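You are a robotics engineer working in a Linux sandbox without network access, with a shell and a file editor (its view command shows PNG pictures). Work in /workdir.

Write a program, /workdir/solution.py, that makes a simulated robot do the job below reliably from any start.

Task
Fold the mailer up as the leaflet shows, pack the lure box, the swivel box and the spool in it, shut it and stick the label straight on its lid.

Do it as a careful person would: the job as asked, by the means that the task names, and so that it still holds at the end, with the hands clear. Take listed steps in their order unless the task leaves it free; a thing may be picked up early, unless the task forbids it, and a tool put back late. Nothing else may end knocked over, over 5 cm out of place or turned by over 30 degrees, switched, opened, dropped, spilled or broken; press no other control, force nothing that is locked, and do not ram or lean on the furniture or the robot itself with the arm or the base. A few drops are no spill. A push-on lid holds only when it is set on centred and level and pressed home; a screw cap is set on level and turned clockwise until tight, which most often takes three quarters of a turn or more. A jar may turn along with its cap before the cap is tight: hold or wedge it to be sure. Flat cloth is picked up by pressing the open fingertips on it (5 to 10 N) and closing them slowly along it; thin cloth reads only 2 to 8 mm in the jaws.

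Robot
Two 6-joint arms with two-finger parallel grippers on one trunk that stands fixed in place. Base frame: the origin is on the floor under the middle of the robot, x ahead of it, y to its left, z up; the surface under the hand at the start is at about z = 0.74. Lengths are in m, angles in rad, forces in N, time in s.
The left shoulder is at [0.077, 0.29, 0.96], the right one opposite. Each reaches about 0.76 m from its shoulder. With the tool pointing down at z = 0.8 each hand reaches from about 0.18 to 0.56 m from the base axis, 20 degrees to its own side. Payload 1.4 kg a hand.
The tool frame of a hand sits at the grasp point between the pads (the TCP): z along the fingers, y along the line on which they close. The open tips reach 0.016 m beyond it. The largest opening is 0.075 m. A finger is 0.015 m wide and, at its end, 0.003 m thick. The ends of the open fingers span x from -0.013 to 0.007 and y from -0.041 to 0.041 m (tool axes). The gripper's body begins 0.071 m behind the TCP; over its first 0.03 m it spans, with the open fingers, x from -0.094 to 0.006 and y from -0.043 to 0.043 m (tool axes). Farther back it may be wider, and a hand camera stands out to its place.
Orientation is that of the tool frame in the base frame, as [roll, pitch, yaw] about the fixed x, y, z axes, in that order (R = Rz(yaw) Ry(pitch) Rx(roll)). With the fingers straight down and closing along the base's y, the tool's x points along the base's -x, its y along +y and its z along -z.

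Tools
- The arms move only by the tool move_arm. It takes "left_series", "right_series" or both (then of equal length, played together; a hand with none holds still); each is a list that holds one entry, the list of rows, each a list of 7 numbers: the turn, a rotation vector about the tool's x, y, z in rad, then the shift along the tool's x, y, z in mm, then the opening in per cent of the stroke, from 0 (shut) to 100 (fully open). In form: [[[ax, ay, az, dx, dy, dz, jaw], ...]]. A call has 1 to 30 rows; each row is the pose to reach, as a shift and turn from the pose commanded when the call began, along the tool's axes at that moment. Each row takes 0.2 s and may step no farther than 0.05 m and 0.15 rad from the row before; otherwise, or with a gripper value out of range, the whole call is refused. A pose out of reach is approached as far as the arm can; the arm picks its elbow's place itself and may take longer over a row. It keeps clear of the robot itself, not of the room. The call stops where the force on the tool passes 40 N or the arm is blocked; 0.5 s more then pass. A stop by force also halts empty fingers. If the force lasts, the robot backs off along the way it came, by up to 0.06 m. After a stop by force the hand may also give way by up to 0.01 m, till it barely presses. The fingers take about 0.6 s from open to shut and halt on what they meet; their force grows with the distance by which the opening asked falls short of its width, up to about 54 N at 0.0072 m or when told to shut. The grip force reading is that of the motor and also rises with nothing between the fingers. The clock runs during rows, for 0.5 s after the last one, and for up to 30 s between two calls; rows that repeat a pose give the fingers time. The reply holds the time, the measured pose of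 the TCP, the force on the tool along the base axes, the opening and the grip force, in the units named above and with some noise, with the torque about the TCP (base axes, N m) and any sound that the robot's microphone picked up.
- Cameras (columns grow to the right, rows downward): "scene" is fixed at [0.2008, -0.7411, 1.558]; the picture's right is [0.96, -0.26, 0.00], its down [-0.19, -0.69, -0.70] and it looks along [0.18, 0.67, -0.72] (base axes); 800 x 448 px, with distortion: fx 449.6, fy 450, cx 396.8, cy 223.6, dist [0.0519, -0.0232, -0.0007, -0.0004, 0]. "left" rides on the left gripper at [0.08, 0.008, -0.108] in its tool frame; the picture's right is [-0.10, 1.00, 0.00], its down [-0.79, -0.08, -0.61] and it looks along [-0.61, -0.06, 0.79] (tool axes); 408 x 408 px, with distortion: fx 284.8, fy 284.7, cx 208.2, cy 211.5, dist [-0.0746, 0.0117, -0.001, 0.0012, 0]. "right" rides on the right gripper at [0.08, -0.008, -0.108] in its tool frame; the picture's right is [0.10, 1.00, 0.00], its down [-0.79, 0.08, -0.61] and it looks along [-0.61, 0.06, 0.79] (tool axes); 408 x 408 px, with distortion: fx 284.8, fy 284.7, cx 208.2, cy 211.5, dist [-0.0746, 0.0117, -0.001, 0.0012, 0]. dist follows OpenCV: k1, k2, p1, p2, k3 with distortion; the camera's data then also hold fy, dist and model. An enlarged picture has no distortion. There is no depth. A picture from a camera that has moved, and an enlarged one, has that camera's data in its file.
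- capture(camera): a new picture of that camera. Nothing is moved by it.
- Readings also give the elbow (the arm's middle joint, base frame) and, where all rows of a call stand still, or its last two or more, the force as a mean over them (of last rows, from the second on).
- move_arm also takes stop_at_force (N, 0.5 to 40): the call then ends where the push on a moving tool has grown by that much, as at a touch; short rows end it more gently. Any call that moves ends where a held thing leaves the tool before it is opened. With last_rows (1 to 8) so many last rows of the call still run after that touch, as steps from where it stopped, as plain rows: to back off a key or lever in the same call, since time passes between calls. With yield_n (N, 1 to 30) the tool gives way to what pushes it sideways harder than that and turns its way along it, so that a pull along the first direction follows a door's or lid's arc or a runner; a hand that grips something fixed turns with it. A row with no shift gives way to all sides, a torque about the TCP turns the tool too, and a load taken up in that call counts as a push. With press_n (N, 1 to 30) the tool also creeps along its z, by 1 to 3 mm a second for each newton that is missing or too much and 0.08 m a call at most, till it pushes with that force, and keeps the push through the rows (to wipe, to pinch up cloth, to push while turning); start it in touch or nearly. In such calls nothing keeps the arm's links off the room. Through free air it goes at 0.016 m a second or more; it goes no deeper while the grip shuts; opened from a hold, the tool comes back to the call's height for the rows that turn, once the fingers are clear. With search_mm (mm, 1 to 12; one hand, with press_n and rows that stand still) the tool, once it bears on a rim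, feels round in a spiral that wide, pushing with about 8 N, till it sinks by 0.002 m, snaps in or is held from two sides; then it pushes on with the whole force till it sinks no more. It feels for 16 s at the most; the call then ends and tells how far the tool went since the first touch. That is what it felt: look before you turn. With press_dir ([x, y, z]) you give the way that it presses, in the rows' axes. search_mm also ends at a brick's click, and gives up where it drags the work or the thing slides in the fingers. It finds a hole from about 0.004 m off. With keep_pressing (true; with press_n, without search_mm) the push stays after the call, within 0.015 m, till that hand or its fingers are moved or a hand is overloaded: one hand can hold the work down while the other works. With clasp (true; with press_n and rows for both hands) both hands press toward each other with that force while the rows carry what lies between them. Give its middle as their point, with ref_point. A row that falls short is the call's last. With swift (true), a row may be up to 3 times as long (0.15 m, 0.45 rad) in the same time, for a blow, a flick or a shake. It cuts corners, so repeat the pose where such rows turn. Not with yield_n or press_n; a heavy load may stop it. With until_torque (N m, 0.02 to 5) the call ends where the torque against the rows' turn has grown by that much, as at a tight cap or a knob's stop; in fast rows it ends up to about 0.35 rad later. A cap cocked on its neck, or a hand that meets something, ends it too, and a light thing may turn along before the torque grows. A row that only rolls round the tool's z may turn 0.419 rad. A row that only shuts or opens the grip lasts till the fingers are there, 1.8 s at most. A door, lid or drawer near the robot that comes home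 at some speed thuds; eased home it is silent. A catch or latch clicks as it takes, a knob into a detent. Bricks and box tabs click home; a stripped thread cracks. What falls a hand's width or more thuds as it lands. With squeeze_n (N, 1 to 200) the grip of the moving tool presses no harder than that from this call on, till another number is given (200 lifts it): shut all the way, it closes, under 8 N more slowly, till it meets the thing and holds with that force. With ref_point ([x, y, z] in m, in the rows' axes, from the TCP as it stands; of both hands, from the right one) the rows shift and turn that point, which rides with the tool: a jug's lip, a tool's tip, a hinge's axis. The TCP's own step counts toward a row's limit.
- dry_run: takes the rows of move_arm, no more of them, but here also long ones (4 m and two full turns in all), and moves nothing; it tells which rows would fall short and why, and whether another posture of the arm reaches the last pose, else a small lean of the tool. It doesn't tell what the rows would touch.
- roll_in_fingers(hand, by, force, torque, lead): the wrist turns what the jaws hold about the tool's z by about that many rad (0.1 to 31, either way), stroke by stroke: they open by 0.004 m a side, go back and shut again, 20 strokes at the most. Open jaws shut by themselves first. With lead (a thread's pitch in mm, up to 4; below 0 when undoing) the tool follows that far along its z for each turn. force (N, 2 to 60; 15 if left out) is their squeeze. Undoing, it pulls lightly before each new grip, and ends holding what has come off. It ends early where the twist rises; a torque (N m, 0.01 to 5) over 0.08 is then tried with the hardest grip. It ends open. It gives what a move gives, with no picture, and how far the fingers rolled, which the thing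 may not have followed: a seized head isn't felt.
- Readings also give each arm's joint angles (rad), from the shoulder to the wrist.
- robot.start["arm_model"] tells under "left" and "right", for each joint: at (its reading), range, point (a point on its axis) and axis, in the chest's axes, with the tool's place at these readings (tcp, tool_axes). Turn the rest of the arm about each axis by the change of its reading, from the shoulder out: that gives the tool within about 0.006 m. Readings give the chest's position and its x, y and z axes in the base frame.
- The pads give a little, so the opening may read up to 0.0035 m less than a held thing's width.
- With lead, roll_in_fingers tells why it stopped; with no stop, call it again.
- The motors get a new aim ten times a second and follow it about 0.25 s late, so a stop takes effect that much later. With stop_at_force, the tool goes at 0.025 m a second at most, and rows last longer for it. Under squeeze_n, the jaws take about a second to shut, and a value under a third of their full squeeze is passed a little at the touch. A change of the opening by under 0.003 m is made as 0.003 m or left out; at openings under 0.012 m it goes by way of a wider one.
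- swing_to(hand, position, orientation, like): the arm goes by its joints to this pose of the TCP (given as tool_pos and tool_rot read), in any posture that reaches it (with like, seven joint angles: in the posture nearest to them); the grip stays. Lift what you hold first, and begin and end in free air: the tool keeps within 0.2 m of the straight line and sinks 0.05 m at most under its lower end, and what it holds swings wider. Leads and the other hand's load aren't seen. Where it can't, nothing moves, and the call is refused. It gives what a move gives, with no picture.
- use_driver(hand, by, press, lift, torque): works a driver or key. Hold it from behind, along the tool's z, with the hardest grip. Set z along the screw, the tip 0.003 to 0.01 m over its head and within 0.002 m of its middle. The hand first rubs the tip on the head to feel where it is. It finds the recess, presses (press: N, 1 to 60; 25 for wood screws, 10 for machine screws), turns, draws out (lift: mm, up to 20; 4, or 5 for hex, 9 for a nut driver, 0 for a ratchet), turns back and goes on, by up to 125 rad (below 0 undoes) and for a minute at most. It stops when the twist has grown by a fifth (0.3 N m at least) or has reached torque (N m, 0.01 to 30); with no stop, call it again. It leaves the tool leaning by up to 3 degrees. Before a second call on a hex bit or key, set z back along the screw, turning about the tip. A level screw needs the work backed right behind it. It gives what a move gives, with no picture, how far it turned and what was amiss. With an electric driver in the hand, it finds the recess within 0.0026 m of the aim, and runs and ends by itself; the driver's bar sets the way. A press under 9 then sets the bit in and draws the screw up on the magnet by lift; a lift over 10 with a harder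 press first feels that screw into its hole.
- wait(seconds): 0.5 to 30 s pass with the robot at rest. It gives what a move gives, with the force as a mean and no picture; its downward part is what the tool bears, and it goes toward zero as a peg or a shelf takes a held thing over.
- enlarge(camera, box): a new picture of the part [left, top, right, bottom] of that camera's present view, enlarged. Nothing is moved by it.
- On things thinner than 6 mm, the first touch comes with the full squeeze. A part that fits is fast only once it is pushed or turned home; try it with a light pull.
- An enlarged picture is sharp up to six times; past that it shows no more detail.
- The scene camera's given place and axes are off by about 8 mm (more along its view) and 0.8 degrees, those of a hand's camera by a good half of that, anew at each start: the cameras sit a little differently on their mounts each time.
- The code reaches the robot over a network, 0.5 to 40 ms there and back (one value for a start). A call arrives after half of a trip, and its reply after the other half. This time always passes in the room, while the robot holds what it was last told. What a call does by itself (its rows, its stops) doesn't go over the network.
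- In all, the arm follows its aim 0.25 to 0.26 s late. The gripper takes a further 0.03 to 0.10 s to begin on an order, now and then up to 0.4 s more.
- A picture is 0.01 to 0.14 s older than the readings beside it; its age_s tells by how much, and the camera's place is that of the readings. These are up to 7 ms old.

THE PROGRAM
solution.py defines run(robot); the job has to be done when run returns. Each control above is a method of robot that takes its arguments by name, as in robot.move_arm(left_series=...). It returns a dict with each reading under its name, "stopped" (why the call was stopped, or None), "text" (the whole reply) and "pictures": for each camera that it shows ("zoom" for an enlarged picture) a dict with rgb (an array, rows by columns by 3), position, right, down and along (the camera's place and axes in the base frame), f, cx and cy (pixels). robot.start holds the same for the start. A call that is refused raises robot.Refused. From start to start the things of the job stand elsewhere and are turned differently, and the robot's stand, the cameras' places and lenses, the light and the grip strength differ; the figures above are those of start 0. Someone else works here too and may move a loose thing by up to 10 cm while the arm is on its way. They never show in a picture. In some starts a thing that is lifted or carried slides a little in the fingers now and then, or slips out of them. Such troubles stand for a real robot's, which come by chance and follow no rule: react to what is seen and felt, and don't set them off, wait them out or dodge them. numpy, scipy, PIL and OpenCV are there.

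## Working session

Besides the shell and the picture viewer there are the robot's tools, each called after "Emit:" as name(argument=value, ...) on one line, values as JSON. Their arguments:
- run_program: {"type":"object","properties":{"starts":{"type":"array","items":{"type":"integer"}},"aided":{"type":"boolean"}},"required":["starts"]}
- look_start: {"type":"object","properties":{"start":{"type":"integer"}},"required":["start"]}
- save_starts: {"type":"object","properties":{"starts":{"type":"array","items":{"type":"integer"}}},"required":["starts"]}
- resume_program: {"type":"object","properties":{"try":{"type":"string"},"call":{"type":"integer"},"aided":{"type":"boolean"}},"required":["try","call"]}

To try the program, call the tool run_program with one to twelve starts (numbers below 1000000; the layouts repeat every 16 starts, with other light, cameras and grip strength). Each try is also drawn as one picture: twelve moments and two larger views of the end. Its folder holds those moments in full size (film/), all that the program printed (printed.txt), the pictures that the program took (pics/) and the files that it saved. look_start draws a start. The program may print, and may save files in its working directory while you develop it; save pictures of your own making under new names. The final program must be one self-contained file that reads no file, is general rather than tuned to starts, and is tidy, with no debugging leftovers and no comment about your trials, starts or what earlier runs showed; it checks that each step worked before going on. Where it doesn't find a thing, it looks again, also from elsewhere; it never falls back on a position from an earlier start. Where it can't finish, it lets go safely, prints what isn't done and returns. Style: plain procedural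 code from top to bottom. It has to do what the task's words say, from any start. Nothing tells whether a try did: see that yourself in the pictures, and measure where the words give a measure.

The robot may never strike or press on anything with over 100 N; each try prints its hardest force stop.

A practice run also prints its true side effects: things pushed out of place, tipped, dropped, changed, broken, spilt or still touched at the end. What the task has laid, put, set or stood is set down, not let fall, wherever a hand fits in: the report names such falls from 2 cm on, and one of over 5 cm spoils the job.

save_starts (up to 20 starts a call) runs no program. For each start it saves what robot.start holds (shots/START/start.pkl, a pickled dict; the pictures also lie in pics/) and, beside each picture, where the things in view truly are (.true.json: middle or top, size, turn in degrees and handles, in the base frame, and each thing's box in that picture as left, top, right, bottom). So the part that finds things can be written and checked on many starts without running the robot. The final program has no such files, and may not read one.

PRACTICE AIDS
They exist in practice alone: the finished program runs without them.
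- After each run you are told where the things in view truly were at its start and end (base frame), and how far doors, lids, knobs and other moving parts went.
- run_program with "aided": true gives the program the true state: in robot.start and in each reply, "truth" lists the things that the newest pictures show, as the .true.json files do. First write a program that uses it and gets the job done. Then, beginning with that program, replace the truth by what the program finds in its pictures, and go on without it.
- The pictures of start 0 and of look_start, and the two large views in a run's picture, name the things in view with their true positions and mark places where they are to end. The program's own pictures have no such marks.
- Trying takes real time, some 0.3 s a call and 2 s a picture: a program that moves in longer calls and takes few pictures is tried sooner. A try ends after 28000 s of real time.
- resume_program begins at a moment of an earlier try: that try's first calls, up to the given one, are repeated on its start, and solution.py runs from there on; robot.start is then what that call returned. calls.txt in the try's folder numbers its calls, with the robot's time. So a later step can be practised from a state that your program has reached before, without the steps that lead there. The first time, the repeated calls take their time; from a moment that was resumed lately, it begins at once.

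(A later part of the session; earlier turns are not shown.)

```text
truly, at the start (base frame, m): mailer middle [0.52, -0.037, 0.741], turned 140.0 degrees; lure box middle [0.631, 0.274, 0.748], turned -120.0 degrees; mailer inside top [0.518, -0.04, 0.743], turned 140.0 degrees; swivel box middle [0.541, 0.171, 0.748], turned -83.0 degrees; spool middle [0.429, 0.295, 0.748], turned 16.0 degrees; label middle [0.536, -0.369, 0.815], turned -104.0 degrees; mailer right inner wall middle [0.361, 0.098, 0.741], turned to 0.0 degrees (shut 90.0, open 0.0); mailer right wall top middle [0.391, 0.073, 0.741], turned to 0.0 degrees (shut 90.0, open 0.0); mailer right lid wing middle [0.331, -0.092, 0.741], turned to 0.0 degrees (shut 90.0, open 0.0); mailer right outer wall middle [0.421, 0.047, 0.741], turned to -0.0 degrees (shut 90.0, open 0.0); mailer right front ear middle [0.489, 0.097, 0.741], turned to -0.0 degrees (shut 90.0, open 0.0); mailer tuck flap middle [0.361, -0.224, 0.741], turned to -0.0 degrees (shut 90.0, open 0.0); mailer lid middle [0.412, -0.164, 0.741], turned to -0.0 degrees (shut 90.0, open 0.0); mailer right back ear middle [0.382, -0.028, 0.741], turned to 0.0 degrees (shut 90.0, open 0.0); mailer back wall middle [0.466, -0.101, 0.741], turned to -0.0 degrees (shut 90.0, open 0.0); mailer left lid wing middle [0.496, -0.233, 0.741], turned to 0.0 degrees (shut 90.0, open 0.0)
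truly, at the end (base frame, m): mailer middle [0.46, 0.038, 0.741], turned -61.0 degrees; label middle [0.469, 0.022, 0.814], turned -61.0 degrees; mailer left wall top middle [0.416, 0.117, 0.815], turned to 81.5 degrees (shut 90.0, open 0.0); mailer left outer wall middle [0.414, 0.12, 0.778], turned to 89.7 degrees (shut 90.0, open 0.0); mailer left front ear middle [0.393, 0.104, 0.777], turned to 89.4 degrees (shut 90.0, open 0.0); mailer left inner wall middle [0.418, 0.114, 0.78], turned to 97.8 degrees (shut 90.0, open 0.0); mailer left lid wing middle [0.423, 0.111, 0.786], turned to 91.4 degrees (shut 90.0, open 0.0); label feeder middle [0.585, -0.38, 0.777], turned -104.0 degrees; mailer lid middle [0.46, 0.038, 0.812], turned to 91.5 degrees (shut 90.0, open 0.0); mailer right front ear middle [0.48, -0.054, 0.777], turned to 89.4 degrees (shut 90.0, open 0.0); mailer front wall middle [0.418, 0.015, 0.778], turned to 89.3 degrees (shut 90.0, open 0.0); mailer tuck flap middle [0.421, 0.016, 0.777], turned to 88.1 degrees (shut 90.0, open 0.0); mailer right wall top middle [0.504, -0.041, 0.815], turned to 89.6 degrees (shut 90.0, open 0.0); mailer back wall middle [0.501, 0.061, 0.778], turned to 91.0 degrees (shut 90.0, open 0.0); mailer right outer wall middle [0.506, -0.043, 0.778], turned to 89.6 degrees (shut 90.0, open 0.0); mailer right inner wall middle [0.502, -0.037, 0.779], turned to 89.8 degrees (shut 90.0, open 0.0)
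truly, parts that move: mailer right inner wall turns from 90 (shut) to 0 (open) degrees: 0 at the start, 0 to 111.2 on the way, 89.8 at the end; mailer right wall top turns from 90 (shut) to 0 (open) degrees: 0 at the start, 0 to 91.1 on the way, 89.6 at the end; mailer right lid wing turns from 90 (shut) to 0 (open) degrees: 0 at the start, 0 to 165.3 on the way, 92.4 at the end; mailer right outer wall turns from 90 (shut) to 0 (open) degrees: -0 at the start, -0 to 90.3 on the way, 89.6 at the end; mailer right front ear turns from 90 (shut) to 0 (open) degrees: -0 at the start, -0 to 168.5 on the way, 89.4 at the end; mailer tuck flap turns from 90 (shut) to 0 (open) degrees: -0 at the start, -5.4 to 127.7 on the way, 88.1 at the end; mailer lid turns from 90 (shut) to 0 (open) degrees: -0 at the start, -0.4 to 91.5 on the way, 91.5 at the end; mailer right back ear turns from 90 (shut) to 0 (open) degrees: 0 at the start, -1.3 to 122.6 on the way, 89.4 at the end
1205 s; == end 461 908

start 36: the program ran to its end; ended at 877 s after 436 calls; force stops 0; side effects: none; picture: runs/084_start36/film.png
truly, at the start (base frame, m): mailer middle [0.404, -0.016, 0.741], turned -53.0 degrees; lure box middle [0.395, 0.323, 0.748], turned 23.0 degrees; mailer inside top [0.407, -0.014, 0.743], turned -53.0 degrees; swivel box middle [0.53, 0.267, 0.748], turned -169.0 degrees; spool middle [0.555, 0.473, 0.748], turned -144.0 degrees; label middle [0.421, -0.354, 0.815], turned -108.0 degrees; mailer front wall middle [0.337, -0.066, 0.741], turned to -0.0 degrees (shut 90.0, open 0.0); mailer left front ear middle [0.272, 0.023, 0.741], turned to -0.0 degrees (shut 90.0, open 0.0); mailer left inner wall middle [0.279, 0.151, 0.741], turned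 to -0.0 degrees (shut 90.0, open 0.0); mailer left outer wall middle [0.326, 0.088, 0.741], turned to -0.0 degrees (shut 90.0, open 0.0); mailer left wall top middle [0.302, 0.12, 0.741], turned to -0.0 degrees (shut 90.0, open 0.0); mailer left back ear middle [0.404, 0.122, 0.741], turned to 0.0 degrees (shut 90.0, open 0.0); mailer right front ear middle [0.405, -0.154, 0.741], turned to -0.0 degrees (shut 90.0, open 0.0); mailer left lid wing middle [0.471, 0.169, 0.741], turned to 0.0 degrees (shut 90.0, open 0.0); mailer back wall middle [0.472, 0.034, 0.741], turned to -0.0 degrees (shut 90.0, open 0.0); mailer right outer wall middle [0.482, -0.12, 0.741], turned to -0.0 degrees (shut 90.0, open 0.0)
truly, at the end (base frame, m): mailer middle [0.501, 0.029, 0.741], turned -61.0 degrees; label middle [0.506, 0.018, 0.815], turned -60.0 degrees; label feeder middle [0.469, -0.369, 0.777], turned -108.0 degrees; mailer left wall top middle [0.458, 0.108, 0.815], turned to 80.9 degrees (shut 90.0, open 0.0); mailer left front ear middle [0.434, 0.095, 0.777], turned to 89.4 degrees (shut 90.0, open 0.0); mailer left outer wall middle [0.456, 0.111, 0.778], turned to 89.7 degrees (shut 90.0, open 0.0); mailer left inner wall middle [0.459, 0.105, 0.78], turned to 98.5 degrees (shut 90.0, open 0.0); mailer left lid wing middle [0.464, 0.103, 0.787], turned to 89.6 degrees (shut 90.0, open 0.0); mailer lid middle [0.501, 0.029, 0.813], turned to 91.0 degrees (shut 90.0, open 0.0); mailer right front ear middle [0.52, -0.063, 0.777], turned to 89.4 degrees (shut 90.0, open 0.0); mailer tuck flap middle [0.461, 0.008, 0.778], turned to 88.7 degrees (shut 90.0, open 0.0); mailer front wall middle [0.459, 0.006, 0.778], turned to 89.3 degrees (shut 90.0, open 0.0); mailer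 right wall top middle [0.544, -0.05, 0.815], turned to 89.9 degrees (shut 90.0, open 0.0); mailer back wall middle [0.542, 0.052, 0.778], turned to 91.0 degrees (shut 90.0, open 0.0); mailer right outer wall middle [0.546, -0.053, 0.778], turned to 89.6 degrees (shut 90.0, open 0.0); mailer right inner wall middle [0.542, -0.046, 0.779], turned to 89.5 degrees (shut 90.0, open 0.0)
truly, parts that move: mailer front wall turns from 90 (shut) to 0 (open) degrees: -0 at the start, -0.3 to 91.1 on the way, 89.3 at the end; mailer left front ear turns from 90 (shut) to 0 (open) degrees: -0 at the start, -0 to 166.5 on the way, 89.4 at the end; mailer left inner wall turns from 90 (shut) to 0 (open) degrees: -0 at the start, -0 to 111.2 on the way, 98.5 at the end; mailer left outer wall turns from 90 (shut) to 0 (open) degrees: -0 at the start, -0 to 90 on the way, 89.7 at the end; mailer left wall top turns from 90 (shut) to 0 (open) degrees: -0 at the start, -0 to 91.4 on the way, 80.9 at the end; mailer left back ear turns from 90 (shut) to 0 (open) degrees: 0 at the start, 0 to 129.8 on the way, 89.4 at the end; mailer right front ear turns from 90 (shut) to 0 (open) degrees: -0 at the start, -0 to 167.8 on the way, 89.4 at the end; mailer left lid wing turns from 90 (shut) to 0 (open) degrees: 0 at the start, -1.4 to 164 on the way, 89.6 at the end
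1186 s; == end 436 877

start 38: the program ran to its end; ended at 842 s after 418 calls; force stops 0; side effects: none; picture: runs/084_start38/film.png
truly, at the start (base frame, m): mailer middle [0.448, -0.03, 0.741], turned -126.0 degrees; lure box middle [0.419, 0.305, 0.748], turned 179.0 degrees; mailer inside top [0.451, -0.032, 0.743], turned -126.0 degrees; swivel box middle [0.424, 0.408, 0.748], turned 73.0 degrees; spool middle [0.461, 0.22, 0.748], turned 60.0 degrees; label middle [0.357, -0.345, 0.815], turned -123.0 degrees; mailer left front ear middle [0.446, 0.108, 0.741], turned to -0.0 degrees (shut 90.0, open 0.0); mailer front wall middle [0.38, 0.019, 0.741], turned to -0.0 degrees (shut 90.0, open 0.0); mailer right front ear middle [0.316, -0.071, 0.741], turned to -0.0 degrees (shut 90.0, open 0.0); mailer right outer wall middle [0.371, -0.135, 0.741], turned to -0.0 degrees (shut 90.0, open 0.0); mailer right wall top middle [0.348, -0.167, 0.741], turned to 0.0 degrees (shut 90.0, open 0.0); mailer left outer wall middle [0.524, 0.076, 0.741], turned to -0.0 degrees (shut 90.0, open 0.0); mailer right inner wall middle [0.325, -0.199, 0.741], turned to 0.0 degrees (shut 90.0, open 0.0); mailer left wall top middle [0.547, 0.108, 0.741], turned to 0.0 degrees (shut 90.0, open 0.0); mailer left inner wall middle [0.57, 0.139, 0.741], turned to 0.0 degrees (shut 90.0, open 0.0); mailer right back ear middle [0.449, -0.168, 0.741], turned to 0.0 degrees (shut 90.0, open 0.0)
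truly, at the end (base frame, m): mailer middle [0.501, 0.06, 0.741], turned -64.0 degrees; label middle [0.514, 0.041, 0.814], turned -63.0 degrees; label feeder middle [0.399, -0.372, 0.777], turned -124.0 degrees; mailer left wall top middle [0.461, 0.141, 0.815], turned to 82.1 degrees (shut 90.0, open 0.0); mailer left front ear middle [0.437, 0.129, 0.777], turned to 89.4 degrees (shut 90.0, open 0.0); mailer left outer wall middle [0.46, 0.144, 0.778], turned to 89.7 degrees (shut 90.0, open 0.0); mailer left inner wall middle [0.463, 0.137, 0.78], turned to 97.3 degrees (shut 90.0, open 0.0); mailer left lid wing middle [0.468, 0.134, 0.786], turned to 91.1 degrees (shut 90.0, open 0.0); mailer lid middle [0.501, 0.06, 0.812], turned to 91.5 degrees (shut 90.0, open 0.0); mailer front wall middle [0.458, 0.039, 0.778], turned to 89.3 degrees (shut 90.0, open 0.0); mailer tuck flap middle [0.46, 0.04, 0.777], turned to 88.2 degrees (shut 90.0, open 0.0); mailer right front ear middle [0.516, -0.033, 0.777], turned to 89.4 degrees (shut 90.0, open 0.0); mailer right wall top middle [0.54, -0.021, 0.815], turned to 90.2 degrees (shut 90.0, open 0.0); mailer back wall middle [0.543, 0.08, 0.778], turned to 91.0 degrees (shut 90.0, open 0.0)
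truly, parts that move: mailer left front ear turns from 90 (shut) to 0 (open) degrees: -0 at the start, -0 to 166.3 on the way, 89.4 at the end; mailer front wall turns from 90 (shut) to 0 (open) degrees: -0 at the start, -0.3 to 91.1 on the way, 89.3 at the end; mailer right front ear turns from 90 (shut) to 0 (open) degrees: -0 at the start, -0 to 166.3 on the way, 89.4 at the end; mailer right outer wall turns from 90 (shut) to 0 (open) degrees: -0 at the start, -0 to 90.2 on the way, 89.6 at the end; mailer right wall top turns from 90 (shut) to 0 (open) degrees: 0 at the start, 0 to 92.1 on the way, 90.2 at the end; mailer left outer wall turns from 90 (shut) to 0 (open) degrees: -0 at the start, -0 to 90 on the way, 89.7 at the end; mailer right inner wall turns from 90 (shut) to 0 (open) degrees: 0 at the start, 0 to 110.1 on the way, 89.2 at the end; mailer left wall top turns from 90 (shut) to 0 (open) degrees: 0 at the start, 0 to 92.3 on the way, 82.1 at the end
1111 s; == end 418 842

start 39: the program ran to its end; ended at 923 s after 470 calls; force stops 0; side effects: none; picture: runs/084_start39/film.png
truly, at the start (base frame, m): mailer middle [0.538, -0.045, 0.741], turned 93.0 degrees; lure box middle [0.337, 0.262, 0.748], turned 108.0 degrees; swivel box middle [0.433, 0.248, 0.748], turned -110.0 degrees; spool middle [0.616, 0.317, 0.748], turned 53.0 degrees; label middle [0.435, -0.435, 0.815], turned -57.0 degrees; label feeder middle [0.477, -0.408, 0.777], turned -57.0 degrees; mailer right lid wing middle [0.368, 0.055, 0.741], turned to 0.0 degrees (shut 90.0, open 0.0); mailer right back ear middle [0.45, 0.062, 0.741], turned to 0.0 degrees (shut 90.0, open 0.0); mailer tuck flap middle [0.293, -0.057, 0.741], turned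 to -0.0 degrees (shut 90.0, open 0.0); mailer right inner wall middle [0.528, 0.164, 0.741], turned to 0.0 degrees (shut 90.0, open 0.0); mailer lid middle [0.371, -0.053, 0.741], turned to -0.0 degrees (shut 90.0, open 0.0); mailer right wall top middle [0.53, 0.125, 0.741], turned to 0.0 degrees (shut 90.0, open 0.0); mailer right outer wall middle [0.531, 0.085, 0.741], turned to -0.0 degrees (shut 90.0, open 0.0); mailer left inner wall middle [0.547, -0.253, 0.741], turned to 0.0 degrees (shut 90.0, open 0.0); mailer back wall middle [0.453, -0.049, 0.741], turned to -0.0 degrees (shut 90.0, open 0.0); mailer left lid wing middle [0.378, -0.161, 0.741], turned to 0.0 degrees (shut 90.0, open 0.0)
truly, at the end (base frame, m): mailer middle [0.47, 0.002, 0.741], turned -61.0 degrees; label middle [0.477, -0.013, 0.814], turned -61.0 degrees; label feeder middle [0.476, -0.407, 0.777], turned -58.0 degrees; mailer left wall top middle [0.427, 0.081, 0.815], turned to 81.1 degrees (shut 90.0, open 0.0); mailer left outer wall middle [0.425, 0.084, 0.778], turned to 89.7 degrees (shut 90.0, open 0.0); mailer left inner wall middle [0.428, 0.078, 0.78], turned to 98.3 degrees (shut 90.0, open 0.0); mailer left lid wing middle [0.434, 0.074, 0.786], turned to 91.8 degrees (shut 90.0, open 0.0); mailer right front ear middle [0.49, -0.09, 0.777], turned to 89.4 degrees (shut 90.0, open 0.0); mailer right wall top middle [0.513, -0.077, 0.815], turned to 89.4 degrees (shut 90.0, open 0.0); mailer front wall middle [0.428, -0.021, 0.778], turned to 89.3 degrees (shut 90.0, open 0.0); mailer tuck flap middle [0.431, -0.02, 0.777], turned to 88.2 degrees (shut 90.0, open 0.0); mailer lid middle [0.47, 0.002, 0.812], turned to 91.5 degrees (shut 90.0, open 0.0); mailer right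 outer wall middle [0.515, -0.08, 0.778], turned to 89.6 degrees (shut 90.0, open 0.0); mailer right inner wall middle [0.512, -0.074, 0.779], turned to 90.0 degrees (shut 90.0, open 0.0); mailer right lid wing middle [0.512, -0.068, 0.786], turned to 91.6 degrees (shut 90.0, open 0.0); mailer back wall middle [0.511, 0.024, 0.778], turned to 91.0 degrees (shut 90.0, open 0.0)
truly, parts that move: mailer right lid wing turns from 90 (shut) to 0 (open) degrees: 0 at the start, 0 to 165.7 on the way, 91.6 at the end; mailer right back ear turns from 90 (shut) to 0 (open) degrees: 0 at the start, -1.9 to 128.1 on the way, 89.4 at the end; mailer tuck flap turns from 90 (shut) to 0 (open) degrees: -0 at the start, -2.5 to 129.4 on the way, 88.2 at the end; mailer right inner wall turns from 90 (shut) to 0 (open) degrees: 0 at the start, 0 to 110.2 on the way, 90 at the end; mailer lid turns from 90 (shut) to 0 (open) degrees: -0 at the start, -1.3 to 91.5 on the way, 91.5 at the end; mailer right wall top turns from 90 (shut) to 0 (open) degrees: 0 at the start, 0 to 91.9 on the way, 89.4 at the end; mailer right outer wall turns from 90 (shut) to 0 (open) degrees: -0 at the start, -0 to 90.3 on the way, 89.6 at the end; mailer left inner wall turns from 90 (shut) to 0 (open) degrees: 0 at the start, 0 to 110.4 on the way, 98.3 at the end
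1250 s; == end 470 923

start 40: the program ran to its end; ended at 380 s after 211 calls; force stops 0; side effects: none; picture: runs/084_start40/film.png
truly, at the start (base frame, m): mailer middle [0.434, -0.073, 0.741], turned -96.0 degrees; lure box middle [0.389, 0.353, 0.748], turned 65.0 degrees; mailer inside top [0.438, -0.073, 0.743], turned -96.0 degrees; swivel box middle [0.439, 0.245, 0.748], turned -84.0 degrees; spool middle [0.568, 0.205, 0.748], turned 86.0 degrees; label middle [0.548, -0.396, 0.815], turned -98.0 degrees; mailer front wall middle [0.351, -0.064, 0.741], turned to -0.0 degrees (shut 90.0, open 0.0); mailer right front ear middle [0.34, -0.174, 0.741], turned to -0.0 degrees (shut 90.0, open 0.0); mailer left inner wall middle [0.457, 0.135, 0.741], turned to 0.0 degrees (shut 90.0, open 0.0); mailer left front ear middle [0.365, 0.046, 0.741], turned to -0.0 degrees (shut 90.0, open 0.0); mailer left wall top middle [0.453, 0.096, 0.741], turned to 0.0 degrees (shut 90.0, open 0.0); mailer right outer wall middle [0.42, -0.202, 0.741], turned to -0.0 degrees (shut 90.0, open 0.0); mailer left outer wall middle [0.449, 0.057, 0.741], turned to -0.0 degrees (shut 90.0, open 0.0); mailer right wall top middle [0.416, -0.242, 0.741], turned to 0.0 degrees (shut 90.0, open 0.0); mailer back wall middle [0.518, -0.082, 0.741], turned to -0.0 degrees (shut 90.0, open 0.0); mailer right back ear middle [0.504, -0.192, 0.741], turned to 0.0 degrees (shut 90.0, open 0.0)
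truly, at the end (base frame, m): mailer middle [0.433, 0.021, 0.761], turned -93.0 degrees; lure box middle [0.389, 0.353, 0.748], turned 65.0 degrees; mailer inside top [0.437, 0.021, 0.761], turned -93.0 degrees; swivel box middle [0.525, 0.366, 0.748], turned 9.0 degrees; spool middle [0.608, 0.448, 0.748], turned 28.0 degrees; label middle [0.548, -0.396, 0.815], turned -98.0 degrees; mailer left front ear middle [0.405, 0.115, 0.819], turned to 82.7 degrees (shut 90.0, open 0.0); mailer left wall top middle [0.465, 0.158, 0.816], turned to 46.5 degrees (shut 90.0, open 0.0); mailer right inner wall middle [0.422, -0.187, 0.762], turned to -0.0 degrees (shut 90.0, open 0.0); mailer left inner wall middle [0.469, 0.124, 0.829], turned to 64.9 degrees (shut 90.0, open 0.0); mailer left outer wall middle [0.451, 0.137, 0.787], turned to 51.1 degrees (shut 90.0, open 0.0); mailer right wall top middle [0.424, -0.149, 0.762], turned to -0.0 degrees (shut 90.0, open 0.0); mailer right front ear middle [0.395, -0.067, 0.819], turned to 89.1 degrees (shut 90.0, open 0.0); mailer right outer wall middle [0.426, -0.109, 0.761], turned to 0.6 degrees (shut 90.0, open 0.0); mailer front wall middle [0.38, 0.024, 0.815], turned to 51.0 degrees (shut 90.0, open 0.0); mailer left back ear middle [0.517, 0.115, 0.761], turned to 64.2 degrees (shut 90.0, open 0.0)
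truly, parts that move: mailer front wall turns from 90 (shut) to 0 (open) degrees: -0 at the start, -0.2 to 89.4 on the way, 51 at the end; mailer right front ear turns from 90 (shut) to 0 (open) degrees: -0 at the start, -0 to 164.5 on the way, 89.1 at the end; mailer left inner wall turns from 90 (shut) to 0 (open) degrees: 0 at the start, 0 to 111.1 on the way, 64.9 at the end; mailer left front ear turns from 90 (shut) to 0 (open) degrees: -0 at the start, -0 to 166.4 on the way, 82.7 at the end; mailer left wall top turns from 90 (shut) to 0 (open) degrees: 0 at the start, 0 to 91.7 on the way, 46.5 at the end; mailer right outer wall turns from 90 (shut) to 0 (open) degrees: -0 at the start, -0 to 6.2 on the way, 0.6 at the end; mailer left outer wall turns from 90 (shut) to 0 (open) degrees: -0 at the start, -0 to 90 on the way, 51.1 at the end; mailer right wall top turns from 90 (shut) to 0 (open) degrees: 0 at the start, 0 to 0 on the way, -0 at the end
506 s; == E2 163 312 | FAILED fold a side wall did not click home ['fold_up:1614', 'fold_side:1593', 'lock_side:1554', 'need:924']

start 42: the program ran to its end; ended at 897 s after 456 calls; force stops 1, the hardest at 40 N; side effects: none; picture: runs/084_start42/film.png
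truly, at the start (base frame, m): mailer middle [0.45, -0.128, 0.741], turned -91.0 degrees; lure box middle [0.391, 0.199, 0.748], turned -32.0 degrees; mailer inside top [0.454, -0.128, 0.743], turned -91.0 degrees; swivel box middle [0.563, 0.126, 0.748], turned -105.0 degrees; spool middle [0.643, 0.268, 0.748], turned 64.0 degrees; label middle [0.347, -0.492, 0.815], turned -93.0 degrees; mailer right front ear middle [0.366, -0.237, 0.741], turned to -0.0 degrees (shut 90.0, open 0.0); mailer front wall middle [0.367, -0.126, 0.741], turned to -0.0 degrees (shut 90.0, open 0.0); mailer left front ear middle [0.37, -0.015, 0.741], turned to -0.0 degrees (shut 90.0, open 0.0); mailer right outer wall middle [0.448, -0.258, 0.741], turned to -0.0 degrees (shut 90.0, open 0.0); mailer left inner wall middle [0.454, 0.081, 0.741], turned to 0.0 degrees (shut 90.0, open 0.0); mailer left wall top middle [0.454, 0.042, 0.741], turned to 0.0 degrees (shut 90.0, open 0.0); mailer right wall top middle [0.447, -0.298, 0.741], turned to 0.0 degrees (shut 90.0, open 0.0); mailer left outer wall middle [0.453, 0.002, 0.741], turned to -0.0 degrees (shut 90.0, open 0.0); mailer right inner wall middle [0.446, -0.336, 0.741], turned to 0.0 degrees (shut 90.0, open 0.0); mailer right back ear middle [0.531, -0.24, 0.741], turned to 0.0 degrees (shut 90.0, open 0.0)
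truly, at the end (base frame, m): mailer middle [0.483, -0.023, 0.741], turned -62.0 degrees; label middle [0.492, -0.037, 0.815], turned -62.0 degrees; label feeder middle [0.395, -0.495, 0.777], turned -94.0 degrees; mailer left wall top middle [0.44, 0.056, 0.815], turned to 80.5 degrees (shut 90.0, open 0.0); mailer left outer wall middle [0.439, 0.059, 0.778], turned to 89.7 degrees (shut 90.0, open 0.0); mailer left inner wall middle [0.442, 0.053, 0.78], turned to 98.8 degrees (shut 90.0, open 0.0); mailer left lid wing middle [0.447, 0.051, 0.786], turned to 89.2 degrees (shut 90.0, open 0.0); mailer right front ear middle [0.502, -0.115, 0.777], turned to 89.4 degrees (shut 90.0, open 0.0); mailer right wall top middle [0.526, -0.102, 0.814], turned to 91.1 degrees (shut 90.0, open 0.0); mailer front wall middle [0.441, -0.046, 0.778], turned to 89.3 degrees (shut 90.0, open 0.0); mailer tuck flap middle [0.444, -0.044, 0.777], turned to 88.2 degrees (shut 90.0, open 0.0); mailer right outer wall middle [0.528, -0.105, 0.778], turned to 89.6 degrees (shut 90.0, open 0.0); mailer right inner wall middle [0.524, -0.099, 0.779], turned to 88.3 degrees (shut 90.0, open 0.0); mailer right lid wing middle [0.524, -0.093, 0.786], turned to 91.4 degrees (shut 90.0, open 0.0); mailer lid middle [0.483, -0.023, 0.812], turned to 91.5 degrees (shut 90.0, open 0.0)
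truly, parts that move: mailer right front ear turns from 90 (shut) to 0 (open) degrees: -0 at the start, -0 to 166.5 on the way, 89.4 at the end; mailer front wall turns from 90 (shut) to 0 (open) degrees: -0 at the start, -0.3 to 91.1 on the way, 89.3 at the end; mailer left front ear turns from 90 (shut) to 0 (open) degrees: -0 at the start, -0 to 167.4 on the way, 89.4 at the end; mailer right outer wall turns from 90 (shut) to 0 (open) degrees: -0 at the start, -0 to 90.3 on the way, 89.6 at the end; mailer left inner wall turns from 90 (shut) to 0 (open) degrees: 0 at the start, 0 to 111.8 on the way, 98.8 at the end; mailer left wall top turns from 90 (shut) to 0 (open) degrees: 0 at the start, 0 to 90.9 on the way, 80.5 at the end; mailer right wall top turns from 90 (shut) to 0 (open) degrees: 0 at the start, 0 to 91.7 on the way, 91.1 at the end; mailer left outer wall turns from 90 (shut) to 0 (open) degrees: -0 at the start, -0 to 90 on the way, 89.7 at the end
1185 s; == end 456 897

start 43: the program ran to its end; ended at 952 s after 472 calls; force stops 0; side effects: none; picture: runs/084_start43/film.png
truly, at the start (base frame, m): mailer middle [0.464, -0.08, 0.741], turned 133.0 degrees; lure box middle [0.46, 0.147, 0.748], turned -136.0 degrees; mailer inside top [0.461, -0.083, 0.743], turned 133.0 degrees; swivel box middle [0.447, 0.373, 0.748], turned 174.0 degrees; spool middle [0.69, 0.203, 0.748], turned 169.0 degrees; label middle [0.515, -0.387, 0.815], turned -68.0 degrees; mailer right lid wing middle [0.269, -0.113, 0.741], turned to -0.0 degrees (shut 90.0, open 0.0); mailer right inner wall middle [0.322, 0.073, 0.741], turned to -0.0 degrees (shut 90.0, open 0.0); mailer lid middle [0.342, -0.193, 0.741], turned to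 -0.0 degrees (shut 90.0, open 0.0); mailer right back ear middle [0.328, -0.055, 0.741], turned to 0.0 degrees (shut 90.0, open 0.0); mailer back wall middle [0.402, -0.138, 0.741], turned to -0.0 degrees (shut 90.0, open 0.0); mailer right wall top middle [0.349, 0.044, 0.741], turned to -0.0 degrees (shut 90.0, open 0.0); mailer tuck flap middle [0.284, -0.247, 0.741], turned to -0.0 degrees (shut 90.0, open 0.0); mailer right outer wall middle [0.376, 0.015, 0.741], turned to -0.0 degrees (shut 90.0, open 0.0); mailer right front ear middle [0.449, 0.057, 0.741], turned to -0.0 degrees (shut 90.0, open 0.0); mailer left lid wing middle [0.417, -0.272, 0.741], turned to 0.0 degrees (shut 90.0, open 0.0)
truly, at the end (base frame, m): label middle [0.493, 0.012, 0.815], turned -63.0 degrees; mailer left wall top middle [0.443, 0.11, 0.815], turned to 80.9 degrees (shut 90.0, open 0.0); mailer left outer wall middle [0.442, 0.113, 0.778], turned to 89.7 degrees (shut 90.0, open 0.0); mailer left inner wall middle [0.445, 0.107, 0.78], turned to 98.4 degrees (shut 90.0, open 0.0); mailer left lid wing middle [0.45, 0.104, 0.786], turned to 90.8 degrees (shut 90.0, open 0.0); label feeder middle [0.561, -0.367, 0.777], turned -68.0 degrees; mailer lid middle [0.482, 0.029, 0.812], turned to 91.5 degrees (shut 90.0, open 0.0); mailer front wall middle [0.438, 0.008, 0.778], turned to 89.3 degrees (shut 90.0, open 0.0); mailer tuck flap middle [0.441, 0.009, 0.777], turned to 88.1 degrees (shut 90.0, open 0.0); mailer right front ear middle [0.495, -0.065, 0.777], turned to 89.4 degrees (shut 90.0, open 0.0); mailer right wall top middle [0.52, -0.053, 0.814], turned to 91.1 degrees (shut 90.0, open 0.0); mailer back wall middle [0.524, 0.048, 0.778], turned to 91.0 degrees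 (shut 90.0, open 0.0); mailer right outer wall middle [0.521, -0.056, 0.778], turned to 89.6 degrees (shut 90.0, open 0.0); mailer right inner wall middle [0.518, -0.05, 0.779], turned to 88.3 degrees (shut 90.0, open 0.0); mailer right lid wing middle [0.519, -0.044, 0.786], turned to 90.5 degrees (shut 90.0, open 0.0)
truly, parts that move: mailer right lid wing turns from 90 (shut) to 0 (open) degrees: -0 at the start, -0 to 166.8 on the way, 90.5 at the end; mailer right inner wall turns from 90 (shut) to 0 (open) degrees: -0 at the start, -0 to 109.7 on the way, 88.3 at the end; mailer lid turns from 90 (shut) to 0 (open) degrees: -0 at the start, -0.3 to 91.5 on the way, 91.5 at the end; mailer right back ear turns from 90 (shut) to 0 (open) degrees: 0 at the start, 0 to 125 on the way, 89.5 at the end; mailer back wall turns from 90 (shut) to 0 (open) degrees: -0 at the start, -0 to 91.1 on the way, 91 at the end; mailer right wall top turns from 90 (shut) to 0 (open) degrees: -0 at the start, -0 to 92.2 on the way, 91.1 at the end; mailer tuck flap turns from 90 (shut) to 0 (open) degrees: -0 at the start, -3.5 to 121.4 on the way, 88.1 at the end; mailer right outer wall turns from 90 (shut) to 0 (open) degrees: -0 at the start, -0 to 90.2 on the way, 89.6 at the end
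1301 s; == end 472 952

start 44: the program ran to its end; ended at 967 s after 487 calls; force stops 0; side effects: none; picture: runs/084_start44/film.png
truly, at the start (base frame, m): mailer middle [0.422, -0.01, 0.741], turned -121.0 degrees; lure box middle [0.414, 0.343, 0.748], turned 18.0 degrees; mailer inside top [0.426, -0.012, 0.743], turned -121.0 degrees; swivel box middle [0.518, 0.367, 0.748], turned -161.0 degrees; spool middle [0.338, 0.221, 0.748], turned 131.0 degrees; label middle [0.492, -0.314, 0.815], turned -64.0 degrees; mailer left front ear middle [0.41, 0.128, 0.741], turned to -0.0 degrees (shut 90.0, open 0.0); mailer front wall middle [0.351, 0.034, 0.741], turned to -0.0 degrees (shut 90.0, open 0.0); mailer left wall top middle [0.511, 0.135, 0.741], turned to 0.0 degrees (shut 90.0, open 0.0); mailer left outer wall middle [0.49, 0.101, 0.741], turned to -0.0 degrees (shut 90.0, open 0.0); mailer left inner wall middle [0.531, 0.169, 0.741], turned to 0.0 degrees (shut 90.0, open 0.0); mailer right inner wall middle [0.313, -0.188, 0.741], turned to 0.0 degrees (shut 90.0, open 0.0); label feeder middle [0.537, -0.292, 0.777], turned -64.0 degrees; mailer right wall top middle [0.334, -0.155, 0.741], turned to 0.0 degrees (shut 90.0, open 0.0); mailer right front ear middle [0.294, -0.061, 0.741], turned to -0.0 degrees (shut 90.0, open 0.0); mailer left back ear middle [0.55, 0.042, 0.741], turned to 0.0 degrees (shut 90.0, open 0.0)
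truly, at the end (base frame, m): mailer middle [0.478, 0.067, 0.741], turned -61.0 degrees; label middle [0.49, 0.047, 0.815], turned -60.0 degrees; mailer left wall top middle [0.434, 0.146, 0.815], turned to 80.7 degrees (shut 90.0, open 0.0); mailer left front ear middle [0.411, 0.133, 0.777], turned to 89.4 degrees (shut 90.0, open 0.0); mailer left outer wall middle [0.433, 0.149, 0.778], turned to 89.7 degrees (shut 90.0, open 0.0); mailer left inner wall middle [0.436, 0.143, 0.78], turned to 98.6 degrees (shut 90.0, open 0.0); mailer left lid wing middle [0.441, 0.14, 0.786], turned to 89.2 degrees (shut 90.0, open 0.0); label feeder middle [0.537, -0.292, 0.777], turned -64.0 degrees; mailer lid middle [0.478, 0.067, 0.812], turned to 91.5 degrees (shut 90.0, open 0.0); mailer front wall middle [0.436, 0.044, 0.778], turned to 89.3 degrees (shut 90.0, open 0.0); mailer tuck flap middle [0.439, 0.045, 0.777], turned to 88.1 degrees (shut 90.0, open 0.0); mailer back wall middle [0.519, 0.09, 0.778], turned to 91.0 degrees (shut 90.0, open 0.0); mailer right front ear middle [0.498, -0.025, 0.777], turned to 89.4 degrees (shut 90.0, open 0.0); mailer right wall top middle [0.522, -0.012, 0.815], turned to 89.3 degrees (shut 90.0, open 0.0)
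truly, parts that move: mailer left front ear turns from 90 (shut) to 0 (open) degrees: -0 at the start, -0 to 169.2 on the way, 89.4 at the end; mailer front wall turns from 90 (shut) to 0 (open) degrees: -0 at the start, -0.5 to 91 on the way, 89.3 at the end; mailer left wall top turns from 90 (shut) to 0 (open) degrees: 0 at the start, -0.1 to 88.3 on the way, 80.7 at the end; mailer left outer wall turns from 90 (shut) to 0 (open) degrees: -0 at the start, -0 to 90 on the way, 89.7 at the end; mailer left inner wall turns from 90 (shut) to 0 (open) degrees: 0 at the start, -0.1 to 110.3 on the way, 98.6 at the end; mailer right inner wall turns from 90 (shut) to 0 (open) degrees: 0 at the start, 0 to 101.5 on the way, 90.2 at the end; mailer right wall top turns from 90 (shut) to 0 (open) degrees: 0 at the start, 0 to 91.2 on the way, 89.3 at the end; mailer right front ear turns from 90 (shut) to 0 (open) degrees: -0 at the start, -0 to 169.8 on the way, 89.4 at the end
1362 s; == end 487 967

start 46: the program ran to its end; ended at 923 s after 477 calls; force stops 0; side effects: none; picture: runs/084_start46/film.png
truly, at the start (base frame, m): mailer middle [0.412, -0.145, 0.741], turned -86.0 degrees; lure box middle [0.366, 0.184, 0.748], turned 83.0 degrees; mailer inside top [0.416, -0.144, 0.743], turned -86.0 degrees; swivel box middle [0.439, 0.241, 0.748], turned -79.0 degrees; spool middle [0.565, 0.107, 0.748], turned 86.0 degrees; label middle [0.408, -0.506, 0.815], turned -80.0 degrees; mailer left front ear middle [0.322, -0.04, 0.741], turned to -0.0 degrees (shut 90.0, open 0.0); mailer right front ear middle [0.338, -0.261, 0.741], turned to -0.0 degrees (shut 90.0, open 0.0); mailer front wall middle [0.329, -0.151, 0.741],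 turned to -0.0 degrees (shut 90.0, open 0.0); mailer left inner wall middle [0.397, 0.063, 0.741], turned to 0.0 degrees (shut 90.0, open 0.0); mailer left wall top middle [0.4, 0.025, 0.741], turned to 0.0 degrees (shut 90.0, open 0.0); mailer left outer wall middle [0.403, -0.015, 0.741], turned to -0.0 degrees (shut 90.0, open 0.0); mailer right outer wall middle [0.421, -0.274, 0.741], turned to -0.0 degrees (shut 90.0, open 0.0); mailer right wall top middle [0.424, -0.314, 0.741], turned to 0.0 degrees (shut 90.0, open 0.0); mailer right back ear middle [0.502, -0.249, 0.741], turned to 0.0 degrees (shut 90.0, open 0.0); mailer right inner wall middle [0.427, -0.353, 0.741], turned to 0.0 degrees (shut 90.0, open 0.0)
truly, at the end (base frame, m): mailer middle [0.35, -0.082, 0.741], turned -75.0 degrees; spool middle [0.366, -0.11, 0.751], turned 45.0 degrees; label middle [0.361, -0.098, 0.828], turned -74.0 degrees; mailer right wall top middle [0.374, -0.169, 0.815], turned to 89.4 degrees (shut 90.0, open 0.0); mailer right lid wing middle [0.368, -0.162, 0.802], turned to 90.6 degrees (shut 90.0, open 0.0); mailer right front ear middle [0.348, -0.176, 0.777], turned to 89.4 degrees (shut 90.0, open 0.0); mailer right outer wall middle [0.375, -0.172, 0.778], turned to 89.6 degrees (shut 90.0, open 0.0); mailer right inner wall middle [0.373, -0.165, 0.779], turned to 90.0 degrees (shut 90.0, open 0.0); mailer tuck flap middle [0.309, -0.093, 0.807], turned to 103.6 degrees (shut 90.0, open 0.0); mailer lid middle [0.352, -0.081, 0.827], turned to 72.6 degrees (shut 90.0, open 0.0); mailer front wall middle [0.304, -0.095, 0.778], turned to 89.4 degrees (shut 90.0, open 0.0); label feeder middle [0.457, -0.498, 0.777], turned -80.0 degrees; mailer back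 wall middle [0.396, -0.07, 0.778], turned to 91.0 degrees (shut 90.0, open 0.0); mailer left lid wing middle [0.325, -0.004, 0.802], turned to 90.1 degrees (shut 90.0, open 0.0); mailer left wall top middle [0.327, 0.005, 0.815], turned to 80.7 degrees (shut 90.0, open 0.0); mailer left front ear middle [0.301, -0.002, 0.777], turned to 89.4 degrees (shut 90.0, open 0.0)
truly, parts that move: mailer left front ear turns from 90 (shut) to 0 (open) degrees: -0 at the start, -0 to 166.9 on the way, 89.4 at the end; mailer right front ear turns from 90 (shut) to 0 (open) degrees: -0 at the start, -0 to 165.7 on the way, 89.4 at the end; mailer front wall turns from 90 (shut) to 0 (open) degrees: -0 at the start, -0.3 to 91 on the way, 89.4 at the end; mailer left inner wall turns from 90 (shut) to 0 (open) degrees: 0 at the start, 0 to 111.5 on the way, 98.6 at the end; mailer left wall top turns from 90 (shut) to 0 (open) degrees: 0 at the start, 0 to 91.3 on the way, 80.7 at the end; mailer left outer wall turns from 90 (shut) to 0 (open) degrees: -0 at the start, -0 to 90 on the way, 89.7 at the end; mailer right outer wall turns from 90 (shut) to 0 (open) degrees: -0 at the start, -0 to 90.3 on the way, 89.6 at the end; mailer right wall top turns from 90 (shut) to 0 (open) degrees: 0 at the start, 0 to 91.8 on the way, 89.4 at the end
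1224 s; == end 476 923
```

```bash
cd /workdir; cp -r src src_084; ls; wc -l src/*.py; ls runs | tail -20
```

```text
dev
old
pics
runs
shots
solution.py
src
src_071
src_072
src_074
src_075
src_084
start0
v
  328 src/10_arm.py
  169 src/20_cam.py
  164 src/30_blank.py
   94 src/35_things.py
   37 src/40_model.py
   74 src/45_plan.py
   94 src/50_moves.py
   88 src/52_look.py
  108 src/54_items.py
  160 src/56_slide.py
  316 src/60_fold.py
   77 src/65_pack.py
  164 src/70_shut.py
  142 src/75_label.py
   36 src/80_main.py
 2051 total
076_start31
077_start31
078_start31
079_start31
080_start31
081_start31
082_start31
083_start31
084_start32
084_start33
084_start34
084_start35
084_start36
084_start38
084_start39
084_start40
084_start42
084_start43
084_start44
084_start46
```

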